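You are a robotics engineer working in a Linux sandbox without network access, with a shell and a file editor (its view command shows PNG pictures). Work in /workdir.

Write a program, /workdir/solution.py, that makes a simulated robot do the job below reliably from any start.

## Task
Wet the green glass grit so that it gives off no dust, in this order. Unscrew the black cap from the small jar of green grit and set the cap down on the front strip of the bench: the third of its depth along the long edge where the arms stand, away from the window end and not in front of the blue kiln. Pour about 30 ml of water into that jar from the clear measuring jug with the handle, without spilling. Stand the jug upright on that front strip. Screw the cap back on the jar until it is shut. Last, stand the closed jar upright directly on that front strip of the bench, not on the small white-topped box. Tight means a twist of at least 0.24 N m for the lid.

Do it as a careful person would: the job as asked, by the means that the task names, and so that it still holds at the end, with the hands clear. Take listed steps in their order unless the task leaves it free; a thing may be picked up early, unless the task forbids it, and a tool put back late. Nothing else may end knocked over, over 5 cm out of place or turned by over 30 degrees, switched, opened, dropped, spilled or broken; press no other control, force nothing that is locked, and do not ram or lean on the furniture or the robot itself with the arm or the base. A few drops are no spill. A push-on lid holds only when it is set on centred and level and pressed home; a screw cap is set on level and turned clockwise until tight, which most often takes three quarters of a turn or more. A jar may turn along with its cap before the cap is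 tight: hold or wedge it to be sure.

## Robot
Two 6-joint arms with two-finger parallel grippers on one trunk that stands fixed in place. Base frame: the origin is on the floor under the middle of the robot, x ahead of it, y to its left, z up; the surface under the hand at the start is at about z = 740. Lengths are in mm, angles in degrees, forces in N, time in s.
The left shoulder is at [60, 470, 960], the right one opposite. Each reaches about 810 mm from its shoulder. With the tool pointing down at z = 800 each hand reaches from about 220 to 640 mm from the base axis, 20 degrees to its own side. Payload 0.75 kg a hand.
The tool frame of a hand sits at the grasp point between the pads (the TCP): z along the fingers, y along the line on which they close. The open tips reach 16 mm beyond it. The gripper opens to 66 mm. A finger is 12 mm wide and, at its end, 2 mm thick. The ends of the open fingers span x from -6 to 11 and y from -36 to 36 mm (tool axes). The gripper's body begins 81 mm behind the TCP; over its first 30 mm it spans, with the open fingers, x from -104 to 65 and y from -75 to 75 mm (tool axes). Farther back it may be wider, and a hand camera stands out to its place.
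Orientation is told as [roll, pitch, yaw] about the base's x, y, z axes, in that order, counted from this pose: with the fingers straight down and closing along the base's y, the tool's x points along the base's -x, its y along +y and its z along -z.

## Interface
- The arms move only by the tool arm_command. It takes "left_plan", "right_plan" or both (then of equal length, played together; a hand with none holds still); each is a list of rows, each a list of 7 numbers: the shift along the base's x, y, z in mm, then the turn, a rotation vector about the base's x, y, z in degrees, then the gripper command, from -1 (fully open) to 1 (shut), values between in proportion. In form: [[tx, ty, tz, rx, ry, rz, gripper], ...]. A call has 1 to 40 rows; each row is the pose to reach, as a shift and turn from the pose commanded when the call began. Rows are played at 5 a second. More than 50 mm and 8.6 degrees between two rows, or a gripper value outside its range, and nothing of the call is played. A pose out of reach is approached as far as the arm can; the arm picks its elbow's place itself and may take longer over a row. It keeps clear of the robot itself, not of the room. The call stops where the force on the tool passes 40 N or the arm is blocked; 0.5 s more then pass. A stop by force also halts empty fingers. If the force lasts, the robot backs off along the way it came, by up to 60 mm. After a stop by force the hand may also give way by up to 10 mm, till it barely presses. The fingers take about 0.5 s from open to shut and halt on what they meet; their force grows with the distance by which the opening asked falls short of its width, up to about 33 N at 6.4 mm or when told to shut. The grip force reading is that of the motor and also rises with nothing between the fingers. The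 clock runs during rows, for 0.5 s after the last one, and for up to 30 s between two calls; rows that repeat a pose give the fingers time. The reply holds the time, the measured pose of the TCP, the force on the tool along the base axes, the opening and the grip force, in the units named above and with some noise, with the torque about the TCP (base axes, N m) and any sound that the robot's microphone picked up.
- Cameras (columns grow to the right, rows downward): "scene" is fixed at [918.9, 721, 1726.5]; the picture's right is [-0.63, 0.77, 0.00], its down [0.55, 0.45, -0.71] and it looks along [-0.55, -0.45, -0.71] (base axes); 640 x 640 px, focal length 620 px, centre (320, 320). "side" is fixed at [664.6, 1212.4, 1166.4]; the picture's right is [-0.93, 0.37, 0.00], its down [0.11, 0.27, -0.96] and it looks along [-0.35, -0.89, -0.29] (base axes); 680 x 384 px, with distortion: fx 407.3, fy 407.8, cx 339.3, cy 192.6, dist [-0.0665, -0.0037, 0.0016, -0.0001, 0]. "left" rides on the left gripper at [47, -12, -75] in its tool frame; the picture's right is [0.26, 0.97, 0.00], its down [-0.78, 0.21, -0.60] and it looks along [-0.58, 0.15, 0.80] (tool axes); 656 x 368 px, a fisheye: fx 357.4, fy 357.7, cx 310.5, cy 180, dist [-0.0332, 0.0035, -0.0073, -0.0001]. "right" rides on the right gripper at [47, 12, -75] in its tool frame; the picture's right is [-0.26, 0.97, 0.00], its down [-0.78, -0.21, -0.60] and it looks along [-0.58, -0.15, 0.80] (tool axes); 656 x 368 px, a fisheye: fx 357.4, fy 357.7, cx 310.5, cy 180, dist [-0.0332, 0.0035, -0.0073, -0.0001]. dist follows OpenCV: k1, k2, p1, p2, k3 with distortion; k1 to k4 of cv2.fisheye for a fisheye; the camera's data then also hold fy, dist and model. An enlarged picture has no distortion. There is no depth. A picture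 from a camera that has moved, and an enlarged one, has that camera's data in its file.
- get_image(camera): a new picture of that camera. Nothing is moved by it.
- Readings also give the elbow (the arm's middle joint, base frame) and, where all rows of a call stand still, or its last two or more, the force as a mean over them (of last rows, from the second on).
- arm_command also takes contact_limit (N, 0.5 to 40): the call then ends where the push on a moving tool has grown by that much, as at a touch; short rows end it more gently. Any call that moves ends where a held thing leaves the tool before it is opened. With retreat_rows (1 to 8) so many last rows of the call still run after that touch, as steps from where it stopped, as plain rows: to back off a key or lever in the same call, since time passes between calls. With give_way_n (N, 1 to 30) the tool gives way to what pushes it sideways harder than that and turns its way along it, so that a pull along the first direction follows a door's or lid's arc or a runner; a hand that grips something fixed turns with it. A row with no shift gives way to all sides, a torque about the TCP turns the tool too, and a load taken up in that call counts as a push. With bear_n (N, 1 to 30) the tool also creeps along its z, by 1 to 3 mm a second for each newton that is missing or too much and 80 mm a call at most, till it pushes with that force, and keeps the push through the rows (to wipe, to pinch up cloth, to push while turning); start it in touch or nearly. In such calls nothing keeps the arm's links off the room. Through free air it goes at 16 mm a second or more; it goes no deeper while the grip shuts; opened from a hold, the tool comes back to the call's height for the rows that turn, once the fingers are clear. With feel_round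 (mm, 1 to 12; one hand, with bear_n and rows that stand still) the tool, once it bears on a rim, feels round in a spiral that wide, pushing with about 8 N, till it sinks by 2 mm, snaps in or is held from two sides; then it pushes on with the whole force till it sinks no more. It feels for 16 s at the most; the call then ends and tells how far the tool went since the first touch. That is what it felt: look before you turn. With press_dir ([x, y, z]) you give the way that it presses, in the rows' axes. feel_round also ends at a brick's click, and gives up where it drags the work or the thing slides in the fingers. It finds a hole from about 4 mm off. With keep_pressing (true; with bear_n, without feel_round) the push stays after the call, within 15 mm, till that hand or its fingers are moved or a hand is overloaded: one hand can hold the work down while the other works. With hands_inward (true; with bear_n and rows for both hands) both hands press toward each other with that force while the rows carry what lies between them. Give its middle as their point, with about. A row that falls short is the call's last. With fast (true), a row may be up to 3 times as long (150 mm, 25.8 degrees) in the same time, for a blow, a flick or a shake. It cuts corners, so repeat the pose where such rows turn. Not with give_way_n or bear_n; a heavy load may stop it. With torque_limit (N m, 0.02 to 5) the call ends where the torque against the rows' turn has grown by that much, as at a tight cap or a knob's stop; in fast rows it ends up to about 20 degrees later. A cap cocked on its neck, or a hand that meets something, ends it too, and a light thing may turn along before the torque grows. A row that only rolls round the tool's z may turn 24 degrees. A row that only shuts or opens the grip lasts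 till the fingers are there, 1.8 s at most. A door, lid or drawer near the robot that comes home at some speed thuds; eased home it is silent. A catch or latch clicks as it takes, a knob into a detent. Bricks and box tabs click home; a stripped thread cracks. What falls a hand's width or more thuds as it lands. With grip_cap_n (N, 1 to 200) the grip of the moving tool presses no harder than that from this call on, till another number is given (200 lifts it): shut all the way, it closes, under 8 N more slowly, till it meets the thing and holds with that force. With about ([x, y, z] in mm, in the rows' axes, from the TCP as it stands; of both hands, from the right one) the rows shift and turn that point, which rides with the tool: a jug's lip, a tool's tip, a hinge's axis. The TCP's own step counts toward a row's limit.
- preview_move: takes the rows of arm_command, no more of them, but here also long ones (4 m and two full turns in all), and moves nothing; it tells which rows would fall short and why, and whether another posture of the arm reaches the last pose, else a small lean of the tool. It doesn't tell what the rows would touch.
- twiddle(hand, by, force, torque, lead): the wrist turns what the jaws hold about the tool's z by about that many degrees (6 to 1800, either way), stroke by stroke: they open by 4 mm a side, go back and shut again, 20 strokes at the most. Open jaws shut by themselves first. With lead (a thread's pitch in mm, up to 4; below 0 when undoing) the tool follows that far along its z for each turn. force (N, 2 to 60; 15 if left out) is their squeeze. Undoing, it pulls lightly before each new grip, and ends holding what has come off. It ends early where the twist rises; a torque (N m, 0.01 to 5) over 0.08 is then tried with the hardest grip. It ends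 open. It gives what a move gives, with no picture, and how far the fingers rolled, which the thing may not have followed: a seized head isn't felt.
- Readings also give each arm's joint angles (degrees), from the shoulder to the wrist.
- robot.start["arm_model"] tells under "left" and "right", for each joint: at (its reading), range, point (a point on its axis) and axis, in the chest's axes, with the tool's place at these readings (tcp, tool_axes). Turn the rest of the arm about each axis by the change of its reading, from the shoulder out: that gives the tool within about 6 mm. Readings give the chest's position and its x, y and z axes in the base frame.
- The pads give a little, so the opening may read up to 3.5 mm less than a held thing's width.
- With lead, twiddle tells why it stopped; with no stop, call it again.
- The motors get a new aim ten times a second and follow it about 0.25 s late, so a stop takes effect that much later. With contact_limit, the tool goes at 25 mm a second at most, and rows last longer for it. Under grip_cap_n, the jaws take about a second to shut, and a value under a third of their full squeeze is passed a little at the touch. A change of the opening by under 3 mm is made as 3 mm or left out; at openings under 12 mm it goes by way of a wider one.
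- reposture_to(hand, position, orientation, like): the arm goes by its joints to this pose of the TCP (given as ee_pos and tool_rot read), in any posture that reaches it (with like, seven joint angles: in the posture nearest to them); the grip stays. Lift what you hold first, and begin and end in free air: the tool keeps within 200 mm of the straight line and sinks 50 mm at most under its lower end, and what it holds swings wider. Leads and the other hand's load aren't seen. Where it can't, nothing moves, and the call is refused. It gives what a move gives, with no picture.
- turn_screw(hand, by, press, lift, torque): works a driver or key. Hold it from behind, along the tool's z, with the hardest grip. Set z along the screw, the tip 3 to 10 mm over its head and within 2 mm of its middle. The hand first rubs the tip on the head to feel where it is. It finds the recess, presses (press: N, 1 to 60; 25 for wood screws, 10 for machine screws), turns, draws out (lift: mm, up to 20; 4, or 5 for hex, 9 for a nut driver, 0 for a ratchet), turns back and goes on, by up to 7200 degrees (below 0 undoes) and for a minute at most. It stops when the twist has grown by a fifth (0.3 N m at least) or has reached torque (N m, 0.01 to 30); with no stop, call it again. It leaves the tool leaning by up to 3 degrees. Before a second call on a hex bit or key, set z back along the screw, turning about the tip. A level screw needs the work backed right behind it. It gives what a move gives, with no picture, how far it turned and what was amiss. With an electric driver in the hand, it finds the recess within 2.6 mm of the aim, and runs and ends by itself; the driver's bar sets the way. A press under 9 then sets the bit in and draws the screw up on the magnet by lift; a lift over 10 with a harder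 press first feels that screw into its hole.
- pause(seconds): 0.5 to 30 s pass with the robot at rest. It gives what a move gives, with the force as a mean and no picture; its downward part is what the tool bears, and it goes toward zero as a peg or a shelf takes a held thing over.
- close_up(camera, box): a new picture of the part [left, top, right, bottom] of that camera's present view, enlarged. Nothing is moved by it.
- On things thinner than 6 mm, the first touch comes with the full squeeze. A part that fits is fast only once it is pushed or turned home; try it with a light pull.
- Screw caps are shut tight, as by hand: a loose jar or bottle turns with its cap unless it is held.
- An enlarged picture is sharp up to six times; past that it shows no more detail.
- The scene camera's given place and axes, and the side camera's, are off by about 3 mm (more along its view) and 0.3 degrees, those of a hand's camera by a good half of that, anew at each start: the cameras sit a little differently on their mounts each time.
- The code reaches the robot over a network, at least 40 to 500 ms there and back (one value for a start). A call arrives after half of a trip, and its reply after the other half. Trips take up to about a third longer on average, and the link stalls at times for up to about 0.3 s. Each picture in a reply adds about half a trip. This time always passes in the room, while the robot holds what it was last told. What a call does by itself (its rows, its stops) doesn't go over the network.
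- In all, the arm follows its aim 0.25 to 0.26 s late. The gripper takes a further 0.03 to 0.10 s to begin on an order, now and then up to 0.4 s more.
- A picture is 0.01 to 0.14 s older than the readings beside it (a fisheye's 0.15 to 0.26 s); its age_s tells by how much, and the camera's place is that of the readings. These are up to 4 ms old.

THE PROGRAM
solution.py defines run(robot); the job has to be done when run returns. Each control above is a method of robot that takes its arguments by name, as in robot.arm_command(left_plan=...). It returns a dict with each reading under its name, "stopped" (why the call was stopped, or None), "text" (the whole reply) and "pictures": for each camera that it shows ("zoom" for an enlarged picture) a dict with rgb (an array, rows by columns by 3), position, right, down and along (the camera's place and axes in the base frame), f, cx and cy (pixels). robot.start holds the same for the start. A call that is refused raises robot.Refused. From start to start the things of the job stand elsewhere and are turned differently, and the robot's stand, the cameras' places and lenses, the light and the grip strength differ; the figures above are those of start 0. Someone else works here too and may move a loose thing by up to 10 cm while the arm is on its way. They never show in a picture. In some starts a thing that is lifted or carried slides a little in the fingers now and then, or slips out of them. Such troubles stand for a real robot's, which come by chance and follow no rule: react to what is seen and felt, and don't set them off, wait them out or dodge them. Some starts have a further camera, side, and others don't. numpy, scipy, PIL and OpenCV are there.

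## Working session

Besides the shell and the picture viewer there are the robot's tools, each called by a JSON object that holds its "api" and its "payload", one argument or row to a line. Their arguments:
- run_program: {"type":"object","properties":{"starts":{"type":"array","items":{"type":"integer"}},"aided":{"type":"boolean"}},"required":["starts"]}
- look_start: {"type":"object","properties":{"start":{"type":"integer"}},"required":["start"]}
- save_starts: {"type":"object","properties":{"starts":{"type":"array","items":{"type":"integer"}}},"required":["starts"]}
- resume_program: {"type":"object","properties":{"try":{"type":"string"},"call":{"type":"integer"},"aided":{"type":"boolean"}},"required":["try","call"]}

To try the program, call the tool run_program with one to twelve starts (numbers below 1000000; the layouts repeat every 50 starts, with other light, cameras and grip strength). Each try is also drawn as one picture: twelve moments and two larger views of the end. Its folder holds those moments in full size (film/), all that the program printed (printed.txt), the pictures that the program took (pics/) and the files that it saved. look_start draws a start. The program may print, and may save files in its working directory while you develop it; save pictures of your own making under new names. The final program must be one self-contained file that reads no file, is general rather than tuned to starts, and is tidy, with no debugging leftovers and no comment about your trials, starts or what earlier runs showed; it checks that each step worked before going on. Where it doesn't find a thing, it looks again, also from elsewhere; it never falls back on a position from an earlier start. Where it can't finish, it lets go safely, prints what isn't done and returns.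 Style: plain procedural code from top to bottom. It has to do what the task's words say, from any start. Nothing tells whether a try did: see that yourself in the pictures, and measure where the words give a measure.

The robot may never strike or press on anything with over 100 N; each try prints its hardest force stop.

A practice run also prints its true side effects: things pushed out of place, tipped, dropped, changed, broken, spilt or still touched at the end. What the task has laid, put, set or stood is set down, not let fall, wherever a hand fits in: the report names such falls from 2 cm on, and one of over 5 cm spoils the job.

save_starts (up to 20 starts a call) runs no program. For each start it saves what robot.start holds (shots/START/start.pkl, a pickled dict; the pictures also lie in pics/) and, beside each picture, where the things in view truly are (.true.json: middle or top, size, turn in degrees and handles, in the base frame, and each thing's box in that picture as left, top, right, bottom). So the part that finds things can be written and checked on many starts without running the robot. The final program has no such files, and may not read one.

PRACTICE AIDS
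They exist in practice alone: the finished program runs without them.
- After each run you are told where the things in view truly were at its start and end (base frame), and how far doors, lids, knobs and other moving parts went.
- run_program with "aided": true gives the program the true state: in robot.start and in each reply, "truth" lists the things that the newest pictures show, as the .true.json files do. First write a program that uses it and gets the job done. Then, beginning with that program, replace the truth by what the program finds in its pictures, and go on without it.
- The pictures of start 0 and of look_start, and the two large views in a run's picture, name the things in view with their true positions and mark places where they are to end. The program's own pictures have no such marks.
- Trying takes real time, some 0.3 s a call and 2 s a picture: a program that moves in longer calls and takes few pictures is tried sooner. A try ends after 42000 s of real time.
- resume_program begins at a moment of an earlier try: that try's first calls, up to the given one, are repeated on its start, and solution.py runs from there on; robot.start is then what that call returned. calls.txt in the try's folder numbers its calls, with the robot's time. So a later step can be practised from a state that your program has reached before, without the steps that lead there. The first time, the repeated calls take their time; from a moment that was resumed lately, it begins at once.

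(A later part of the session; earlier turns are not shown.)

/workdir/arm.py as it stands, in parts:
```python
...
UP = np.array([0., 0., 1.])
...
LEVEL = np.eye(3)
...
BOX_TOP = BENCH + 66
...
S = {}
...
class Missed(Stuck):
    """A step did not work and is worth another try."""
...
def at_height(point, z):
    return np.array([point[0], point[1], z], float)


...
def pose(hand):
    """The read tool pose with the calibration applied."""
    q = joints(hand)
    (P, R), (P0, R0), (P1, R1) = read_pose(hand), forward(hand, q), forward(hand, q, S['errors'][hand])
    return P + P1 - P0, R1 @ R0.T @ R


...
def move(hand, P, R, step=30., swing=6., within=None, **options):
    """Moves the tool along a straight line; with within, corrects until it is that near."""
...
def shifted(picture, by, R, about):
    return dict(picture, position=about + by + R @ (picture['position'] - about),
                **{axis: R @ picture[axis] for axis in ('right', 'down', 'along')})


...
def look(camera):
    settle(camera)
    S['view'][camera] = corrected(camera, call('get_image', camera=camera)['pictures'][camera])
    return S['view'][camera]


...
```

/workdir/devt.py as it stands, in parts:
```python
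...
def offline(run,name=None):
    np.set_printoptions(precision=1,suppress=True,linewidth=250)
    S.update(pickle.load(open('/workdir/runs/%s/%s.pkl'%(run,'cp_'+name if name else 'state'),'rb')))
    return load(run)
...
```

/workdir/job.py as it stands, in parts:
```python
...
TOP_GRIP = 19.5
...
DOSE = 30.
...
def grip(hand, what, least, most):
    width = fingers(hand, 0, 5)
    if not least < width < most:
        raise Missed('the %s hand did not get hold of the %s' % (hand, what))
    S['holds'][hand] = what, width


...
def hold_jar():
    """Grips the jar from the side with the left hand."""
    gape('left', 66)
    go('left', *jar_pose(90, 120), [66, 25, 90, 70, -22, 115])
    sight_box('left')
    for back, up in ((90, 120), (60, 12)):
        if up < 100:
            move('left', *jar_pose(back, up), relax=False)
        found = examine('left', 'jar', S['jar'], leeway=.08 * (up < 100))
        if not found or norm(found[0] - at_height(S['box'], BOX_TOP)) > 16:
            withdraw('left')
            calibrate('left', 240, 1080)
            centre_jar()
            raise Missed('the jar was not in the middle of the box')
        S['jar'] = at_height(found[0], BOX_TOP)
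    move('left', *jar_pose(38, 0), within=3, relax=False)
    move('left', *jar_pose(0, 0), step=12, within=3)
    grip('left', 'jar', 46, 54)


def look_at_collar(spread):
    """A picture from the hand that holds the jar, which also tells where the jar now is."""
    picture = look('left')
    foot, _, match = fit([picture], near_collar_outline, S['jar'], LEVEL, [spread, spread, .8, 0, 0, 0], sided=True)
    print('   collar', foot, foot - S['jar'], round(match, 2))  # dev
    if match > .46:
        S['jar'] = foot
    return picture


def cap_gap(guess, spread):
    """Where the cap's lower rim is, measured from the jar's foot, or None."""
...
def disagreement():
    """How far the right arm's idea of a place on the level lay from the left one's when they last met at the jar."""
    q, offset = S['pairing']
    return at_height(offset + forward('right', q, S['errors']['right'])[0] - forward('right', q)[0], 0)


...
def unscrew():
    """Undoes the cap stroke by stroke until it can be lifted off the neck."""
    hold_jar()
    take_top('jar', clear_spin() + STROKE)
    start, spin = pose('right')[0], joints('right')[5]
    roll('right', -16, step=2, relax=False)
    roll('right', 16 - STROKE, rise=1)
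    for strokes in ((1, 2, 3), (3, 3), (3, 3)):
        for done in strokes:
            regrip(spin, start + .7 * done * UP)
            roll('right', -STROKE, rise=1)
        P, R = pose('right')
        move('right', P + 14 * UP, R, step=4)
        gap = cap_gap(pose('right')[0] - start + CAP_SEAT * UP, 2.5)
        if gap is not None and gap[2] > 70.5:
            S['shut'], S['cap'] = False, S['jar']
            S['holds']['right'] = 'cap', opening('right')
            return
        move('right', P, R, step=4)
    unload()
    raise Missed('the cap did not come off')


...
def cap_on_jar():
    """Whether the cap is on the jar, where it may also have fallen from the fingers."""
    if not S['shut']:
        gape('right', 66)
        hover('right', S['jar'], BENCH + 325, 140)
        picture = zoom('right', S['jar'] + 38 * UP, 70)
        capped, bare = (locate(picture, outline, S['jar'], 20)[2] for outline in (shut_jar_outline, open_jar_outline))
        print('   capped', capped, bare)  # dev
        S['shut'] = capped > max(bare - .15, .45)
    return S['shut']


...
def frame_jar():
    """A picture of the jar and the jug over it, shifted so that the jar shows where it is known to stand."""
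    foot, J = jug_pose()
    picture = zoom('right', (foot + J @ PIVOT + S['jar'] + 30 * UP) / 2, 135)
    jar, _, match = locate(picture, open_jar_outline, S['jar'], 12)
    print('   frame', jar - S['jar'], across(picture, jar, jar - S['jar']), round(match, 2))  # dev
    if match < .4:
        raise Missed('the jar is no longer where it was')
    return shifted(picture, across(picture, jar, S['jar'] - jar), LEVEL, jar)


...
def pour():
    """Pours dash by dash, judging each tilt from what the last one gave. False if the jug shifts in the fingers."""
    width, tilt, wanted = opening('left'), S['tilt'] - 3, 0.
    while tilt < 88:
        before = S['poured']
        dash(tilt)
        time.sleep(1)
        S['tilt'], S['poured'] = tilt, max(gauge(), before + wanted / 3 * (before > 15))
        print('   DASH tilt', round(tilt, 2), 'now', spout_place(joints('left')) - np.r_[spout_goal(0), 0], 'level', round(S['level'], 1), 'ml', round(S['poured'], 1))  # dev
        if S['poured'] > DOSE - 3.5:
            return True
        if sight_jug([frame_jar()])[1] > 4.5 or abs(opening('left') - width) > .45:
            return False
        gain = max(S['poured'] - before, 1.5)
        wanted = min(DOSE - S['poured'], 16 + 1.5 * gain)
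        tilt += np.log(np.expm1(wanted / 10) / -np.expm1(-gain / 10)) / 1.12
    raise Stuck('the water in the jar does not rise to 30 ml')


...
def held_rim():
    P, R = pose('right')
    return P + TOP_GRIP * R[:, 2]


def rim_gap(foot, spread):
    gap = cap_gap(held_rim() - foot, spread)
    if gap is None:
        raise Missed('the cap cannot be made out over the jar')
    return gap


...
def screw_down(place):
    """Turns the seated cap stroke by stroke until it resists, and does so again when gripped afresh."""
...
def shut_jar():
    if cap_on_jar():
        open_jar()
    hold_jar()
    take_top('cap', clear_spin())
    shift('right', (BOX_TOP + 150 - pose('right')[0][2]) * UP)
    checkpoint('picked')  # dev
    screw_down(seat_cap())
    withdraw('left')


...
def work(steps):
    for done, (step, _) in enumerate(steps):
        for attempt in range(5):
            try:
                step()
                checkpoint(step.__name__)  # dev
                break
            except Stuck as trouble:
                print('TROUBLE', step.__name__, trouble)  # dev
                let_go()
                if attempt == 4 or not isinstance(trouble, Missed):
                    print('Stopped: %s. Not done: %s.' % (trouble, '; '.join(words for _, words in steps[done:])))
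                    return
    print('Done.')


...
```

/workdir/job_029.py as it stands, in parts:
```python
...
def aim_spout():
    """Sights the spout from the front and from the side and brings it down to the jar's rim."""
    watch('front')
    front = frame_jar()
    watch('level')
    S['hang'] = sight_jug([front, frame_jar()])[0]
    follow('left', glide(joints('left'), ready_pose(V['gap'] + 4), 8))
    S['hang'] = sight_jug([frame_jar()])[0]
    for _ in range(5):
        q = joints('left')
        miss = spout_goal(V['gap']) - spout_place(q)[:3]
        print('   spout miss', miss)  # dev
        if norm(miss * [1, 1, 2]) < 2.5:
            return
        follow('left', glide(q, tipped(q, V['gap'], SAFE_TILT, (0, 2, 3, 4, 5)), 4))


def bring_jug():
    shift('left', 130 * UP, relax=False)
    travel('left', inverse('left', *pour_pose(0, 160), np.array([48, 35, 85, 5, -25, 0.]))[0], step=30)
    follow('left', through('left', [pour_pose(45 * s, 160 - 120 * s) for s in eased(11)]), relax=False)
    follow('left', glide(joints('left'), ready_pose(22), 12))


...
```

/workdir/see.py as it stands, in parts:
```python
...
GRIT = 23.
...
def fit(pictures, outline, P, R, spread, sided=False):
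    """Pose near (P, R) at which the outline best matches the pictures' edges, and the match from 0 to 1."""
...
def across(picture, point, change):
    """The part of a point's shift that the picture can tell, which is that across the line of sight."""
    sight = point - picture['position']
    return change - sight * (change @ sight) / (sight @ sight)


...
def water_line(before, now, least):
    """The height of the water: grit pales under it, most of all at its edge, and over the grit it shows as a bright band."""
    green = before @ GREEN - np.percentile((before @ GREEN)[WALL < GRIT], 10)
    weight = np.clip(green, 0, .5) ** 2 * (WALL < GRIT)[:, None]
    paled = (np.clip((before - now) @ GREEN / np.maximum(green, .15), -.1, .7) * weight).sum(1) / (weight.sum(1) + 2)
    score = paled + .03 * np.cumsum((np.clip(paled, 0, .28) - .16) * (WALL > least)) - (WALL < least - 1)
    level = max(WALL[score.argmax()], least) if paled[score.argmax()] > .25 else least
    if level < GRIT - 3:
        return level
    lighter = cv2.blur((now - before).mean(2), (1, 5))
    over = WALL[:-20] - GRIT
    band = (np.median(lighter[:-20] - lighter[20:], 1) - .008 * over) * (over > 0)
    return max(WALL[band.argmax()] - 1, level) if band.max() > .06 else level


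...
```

View /workdir/view/a.png

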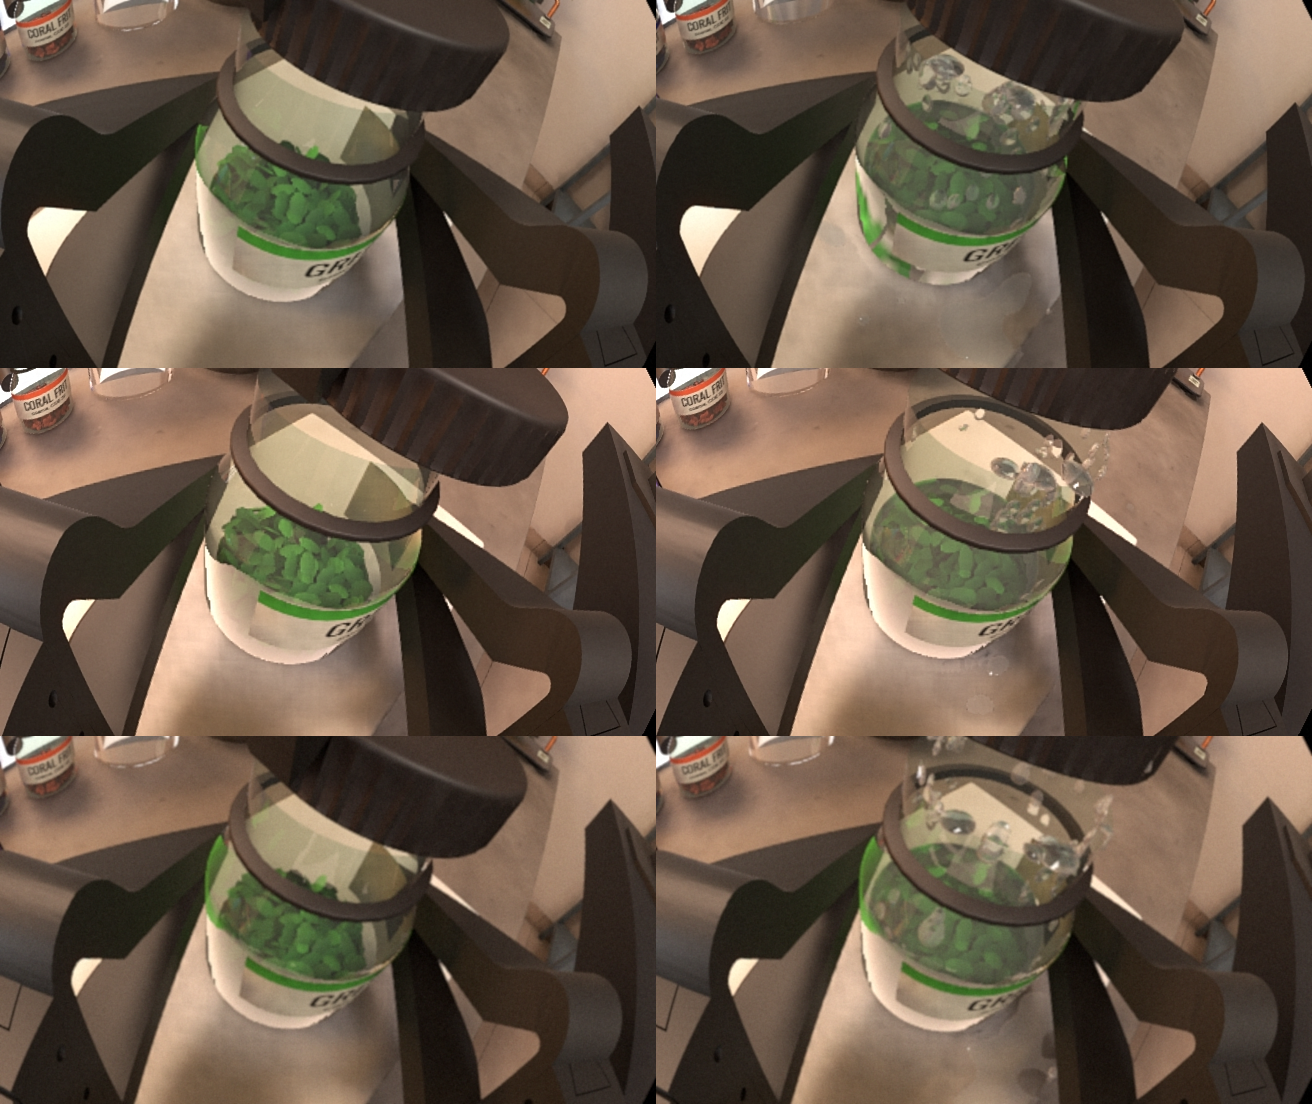

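```bash
cd /workdir && for d in runs/031_start* runs/033_start*; do grep -A12 "disagreement" $d/out.txt | grep -E "^   (collar|gap)" | head -2 | tr '\n' ' '; echo; done; cat > t51.py <<'E'
import sys,glob,numpy as np,cv2
import arm,see,job,devt
from arm import *
from see import *
for d in sorted(glob.glob('runs/033_start*')):
    L=devt.offline(d[5:])
    out=[]
    for i,e in enumerate(L):
        if e['tag']=='look_at_collar' and L[i-1]['tag']!='look_at_collar':
            P,R=e['poses']['left']
            g=P+3*R[:,2]-38*UP
            foot,_,m=fit([e['picture']],near_collar_outline,g,LEVEL,[2.5,2.5,2,0,0,0],sided=True)
            out.append('%s %s %.2f'%(np.round(R.T@(foot-g),1),np.round(foot[2],1),m))
    print(d[5:],' | '.join(out[:3]))
E
python3 t51.py
```

```text
   collar [ 373.2 -157.5  808.2] [-0.3  1.1  1.6] 0.59    gap [ 3.1 -3.  82.3] guess [ 1.  -0.6 81.2] 0.39 
   collar [ 318.5 -159.8  808.1] [0.4 1.1 1.3] 0.66    gap [ 1.2  1.2 78.5] guess [ 1.  -0.3 81.6] 0.37 
   collar [ 331.2 -145.9  807.4] [-0.2  0.6  1.2] 0.6    gap [ 3.7 -6.7 84.5] guess [-0.3 -0.2 81.5] 0.29 
   collar [ 385.8 -149.6  806.6] [-0.2  0.7  1.1] 0.44    gap [-1.8  2.3 80.9] guess [ 0.2  0.1 80.5] 0.56 
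   collar [ 384.3 -209.6  808.1] [-0.4  1.   0.8] 0.64    gap [ 3.1  0.4 82.1] guess [ 0.3 -0.4 80.3] 0.44 
   collar [ 416.8 -148.3  807.8] [-0.6  0.9  1.5] 0.64    gap [-1.6  0.9 79.5] guess [-2.4  0.2 76.6] 0.51 
   collar [ 423.4 -147.3  806.5] [-0.6  0.9  1.2] 0.64    gap [-1.2 -0.5 78.8] guess [-1.2  0.8 80.1] 0.49 
   collar [ 336.7 -145.1  808.3] [-0.4  1.1  2. ] 0.57    gap [-2.8  1.5 81.1] guess [-0.8  0.2 80.9] 0.47 
   collar [ 379.2 -196.7  808.3] [-0.5  1.3  1.5] 0.61    gap [-2.9 -0.1 80.3] guess [-0.7  1.2 81.7] 0.48 
   collar [ 326.9 -144.1  807.6] [-0.   0.7  0.8] 0.64    gap [ 2.7 -3.6 84. ] guess [ 0.7  0.8 81.9] 0.36 
   collar [ 429.6 -138.8  807.4] [-0.5  0.8  1.3] 0.66    gap [ 2.1  0.1 81.2] guess [ 0.6  0.6 80.7] 0.38 
   collar [ 422.6 -143.5  808. ] [-0.8  1.3  2. ] 0.45    gap [-1.1  0.7 80.5] guess [-0.7  0.2 78.5] 0.57 
033_start23 [ 0.1  2.2 -3.3] 809.1 0.63 | [ 1.2  1.6 -5.4] 808.1 0.59
033_start24 [ 0.9  0.2 -4. ] 808.2 0.66 | [ 3.4  0.2 -4. ] 808.1 0.66
033_start26 [ 0.2 -0.2 -3.4] 807.1 0.62 | [ 1.  -0.2 -5.3] 807.4 0.60 | [ 0.8 -0.3 -7.5] 807.7 0.57
033_start27 [ 2.8 -0.2 -4.2] 807.9 0.61 | [ 0.2 -0.7 -7.6] 808.2 0.48
033_start28 [ 0.6  0.6 -3. ] 808.0 0.69 | [ 0.2  0.5 -5. ] 808.0 0.64
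033_start30 [ 1.2  2.1 -1.8] 809.3 0.63 | [ 1.1  2.1 -1.5] 807.8 0.64
033_start32 [ 0.6 -1.4 -3. ] 808.2 0.59 | [ 1.8 -1.  -2.7] 806.6 0.64
033_start33 [ 2.8  0.3 -3.9] 809.0 0.62 | [ 2.9  0.3 -6.8] 807.8 0.56
033_start35 [ 1.3 -2.7 -5.6] 809.6 0.55 | [ 2.3 -1.9 -3.4] 808.2 0.60
033_start36 [ 3.7 -0.1 -4.6] 810.3 0.75 | [ 0.8 -0.5 -4. ] 807.6 0.64 | [ 3.4 -0.2 -1.1] 808.9 0.72
033_start37 [ 3.5  1.3 -2.6] 808.1 0.67 | [ 3.2  1.1 -3.5] 807.4 0.66
033_start39 [ 2.1  0.8 -4.8] 808.3 0.53 | [-0.8  0.9 -7.1] 809.3 0.48
```

```bash
cd /workdir && for f in arm see job; do cp $f.py ${f}_033.py; done && python3 - <<'E'
import re
def sub(f,a,b):
    t=open(f).read(); assert t.count(a)==1,(f,a,t.count(a)); open(f,'w').write(t.replace(a,b))
sub('see.py',"    if level < GRIT - 3:\n","    if level < GRIT / 2:\n")
sub('job.py',"before + wanted / 3 * (before > 15))","before + .7 * wanted * (before > 15))")
sub('job.py',"if S['poured'] > DOSE - 3.5:","if S['poured'] > DOSE - 4:")
sub('job.py',"wanted = min(DOSE - S['poured'], 16 + 1.5 * gain)","wanted = min(DOSE - 1 - S['poured'], 16 + 1.5 * gain)")
sub('job.py',"return shifted(picture, across(picture, jar, S['jar'] - jar), LEVEL, jar)","return shifted(picture, across(picture, jar + 60 * UP, S['jar'] - jar), LEVEL, jar)")
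sub('job.py',"S['shut'] = capped > max(bare - .15, .45)","S['shut'] = capped > max(bare, .45)")
sub('job.py',"""    grip('left', 'jar', 46, 54)
""","""    grip('left', 'jar', 46, 54)
    P, R = pose('left')
    S['clasp'] = R.T @ (at_height(P, BOX_TOP + 2) - P)
""")
sub('job.py',"""    picture = look('left')
    foot, _, match = fit([picture], near_collar_outline, S['jar'], LEVEL, [spread, spread, .8, 0, 0, 0], sided=True)
    print('   collar', foot, foot - S['jar'], round(match, 2))  # dev
    if match > .46:
        S['jar'] = foot
    return picture
""","""    picture, (P, R) = look('left'), pose('left')
    S['jar'] = P + R @ S['clasp']
    foot, _, match = fit([picture], near_collar_outline, S['jar'], LEVEL, [spread, spread, .8, 0, 0, 0], sided=True)
    print('   collar', foot, foot - S['jar'], round(match, 2))  # dev
    if match > .43:
        S['jar'], S['clasp'] = foot, R.T @ (foot - P)
    return picture
""")
sub('job.py',"""    for strokes in ((1, 2, 3), (3, 3), (3, 3)):
""","""    for strokes, lift in (((1, 2, 3), 12), ((3, 3), 9), ((3, 3), 14)):
""")
sub('job.py',"move('right', P + 14 * UP, R, step=4)","move('right', P + lift * UP, R, step=4)")
E
grep -n "def rim_gap" -B6 -A45 job.py | head -70
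```

```text
606-
607-def held_rim():
608-    P, R = pose('right')
609-    return P + TOP_GRIP * R[:, 2]
610-
611-
612:def rim_gap(foot, spread):
613-    gap = cap_gap(held_rim() - foot, spread)
614-    if gap is None:
615-        raise Missed('the cap cannot be made out over the jar')
616-    return gap
617-
618-
619-def seat_cap():
620-    """Lowers the held cap over the jar's neck, centring it by what the hand at the jar sees; returns where to grip it."""
621-    _, axes, match = fit([look('right')], cap_outline, held_rim(), LEVEL, [2, 2, 2, 2, 2, 0])
622-    print('   cap', rotvec(axes), round(match, 2))  # dev
623-    if match < .4 or norm(rotvec(axes)[:2]) > 8:
624-        raise Missed('the cap sits askew in the fingers')
625-    S['jar'] = fit([look('left')], collar_outline, S['jar'], LEVEL, [2, 2, 1, 0, 0, 0])[0]
626-    foot = S['jar'] + disagreement()
627-    print('   disagreement', disagreement())  # dev
628-    hover('right', foot, foot[2] + 160, spin=clear_spin())
629-    R = overhead('right', foot, clear_spin())
630-    move('right', foot + 100 * UP - TOP_GRIP * R[:, 2], R, step=15, relax=False)
631-    for height, spread in ((82, 3.5), (78, 1.5)):
632-        move('right', foot + height * UP - TOP_GRIP * R[:, 2], R, step=4)
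633-        foot = held_rim() - rim_gap(foot, spread)
634-    S['sag'], shoulder = sag_of('right'), np.eye(6)[1]
635-    checkpoint('over')  # dev
636-    for attempt in range(8):
637-        centre('right', TOP_GRIP, at_height(foot, held_rim()[2]), .45)
638-        drop = np.degrees(((held_rim() - foot)[2] - 66.5 + attempt) / norm((foot - SHOULDER['right'])[:2]))
639-        follow('right', [joints('right') + drop * s * shoulder for s in np.linspace(.2, 1, 5)], relax=False,
640-               sag=np.where(shoulder, S['sag'], sag_of('right')))
641-        gap = rim_gap(foot, 1.2)
642-        if gap[2] < 70.8:
643-            return at_height(pose('right')[0], foot[2] + CAP_SEAT + TOP_GRIP)
644-        sight = S['jar'] + gap - S['view']['left']['position']
645-        foot = held_rim() - gap - sight * np.clip(MOUTH - gap[2], -2.5, 0) / sight[2]
646-    unload()
647-    raise Missed('the cap does not go over the neck')
648-
649-
650-def screw_down(place):
651-    """Turns the seated cap stroke by stroke until it resists, and does so again when gripped afresh."""
652-    spin, turned, resisted = joints('right')[5], 0, 0
653-    S['shut'] = True
654-    for _ in range(9):
655-        resisted = resisted + 1 if roll('right', STROKE, rise=-1, step=4, torque_limit=.3) else 0
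656-        turned += joints('right')[5] - spin
657-        regrip(spin, place)
```

```bash
cd /workdir && python3 - <<'E'
def sub(f,a,b):
    t=open(f).read(); assert t.count(a)==1,(f,a,t.count(a)); open(f,'w').write(t.replace(a,b))
sub('job.py','''def rim_gap(foot, spread):
    gap = cap_gap(held_rim() - foot, spread)
    if gap is None:
        raise Missed('the cap cannot be made out over the jar')
    return gap


def seat_cap():
    """Lowers the held cap over the jar's neck, centring it by what the hand at the jar sees; returns where to grip it."""
    _, axes, match''','''def bring_cap():
    """Hangs the held cap just over the jar's neck; returns the jar's foot as the right arm reckons it."""
    _, axes, match''')
sub('job.py','''    S['jar'] = fit([look('left')], collar_outline, S['jar'], LEVEL, [2, 2, 1, 0, 0, 0])[0]
    foot = S['jar'] + disagreement()
''','''    look_at_collar(2)
    foot, height, seen = S['jar'] + disagreement(), 79.5, False
''')
sub('job.py','''    for height, spread in ((82, 3.5), (78, 1.5)):
        move('right', foot + height * UP - TOP_GRIP * R[:, 2], R, step=4)
        foot = held_rim() - rim_gap(foot, spread)
    S['sag'], shoulder''','''    for _ in range(5):
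        move('right', foot + height * UP - TOP_GRIP * R[:, 2], R, step=4)
        gap = cap_gap(held_rim() - foot, 1.5 if seen else 3.5)
        if gap is None:
            height -= 2.5
        elif seen:
            return held_rim() - gap
        else:
            foot, height, seen = held_rim() - gap, min(gap[2], 78), True
    raise Missed('the cap cannot be made out over the jar')


def seat_cap(foot):
    """Lowers the cap over the neck, centring it by what the hand at the jar sees; returns where to grip it."""
    S['sag'], shoulder''')
sub('job.py','''        gap = rim_gap(foot, 1.2)
        if gap[2] < 70.8:''','''        gap = cap_gap(held_rim() - foot, 1.2)
        if gap is None:
            break
        if gap[2] < 70.8:''')
sub('job.py',"screw_down(seat_cap())","screw_down(seat_cap(bring_cap()))")
sub('job.py',"""    print('Done.')""","""    print('Done: about %.0f ml of water are in the jar, and it is shut.' % S['poured'])""")
E
cat solution.py; python3 -c "import job"
```

```text
import sys,os; sys.path.insert(0,'/workdir')
import arm, see, job, devt
def run(robot):
    arm.begin(robot); devt.install(see,job); devt.dev(lambda: job.work(job.STEPS))
```

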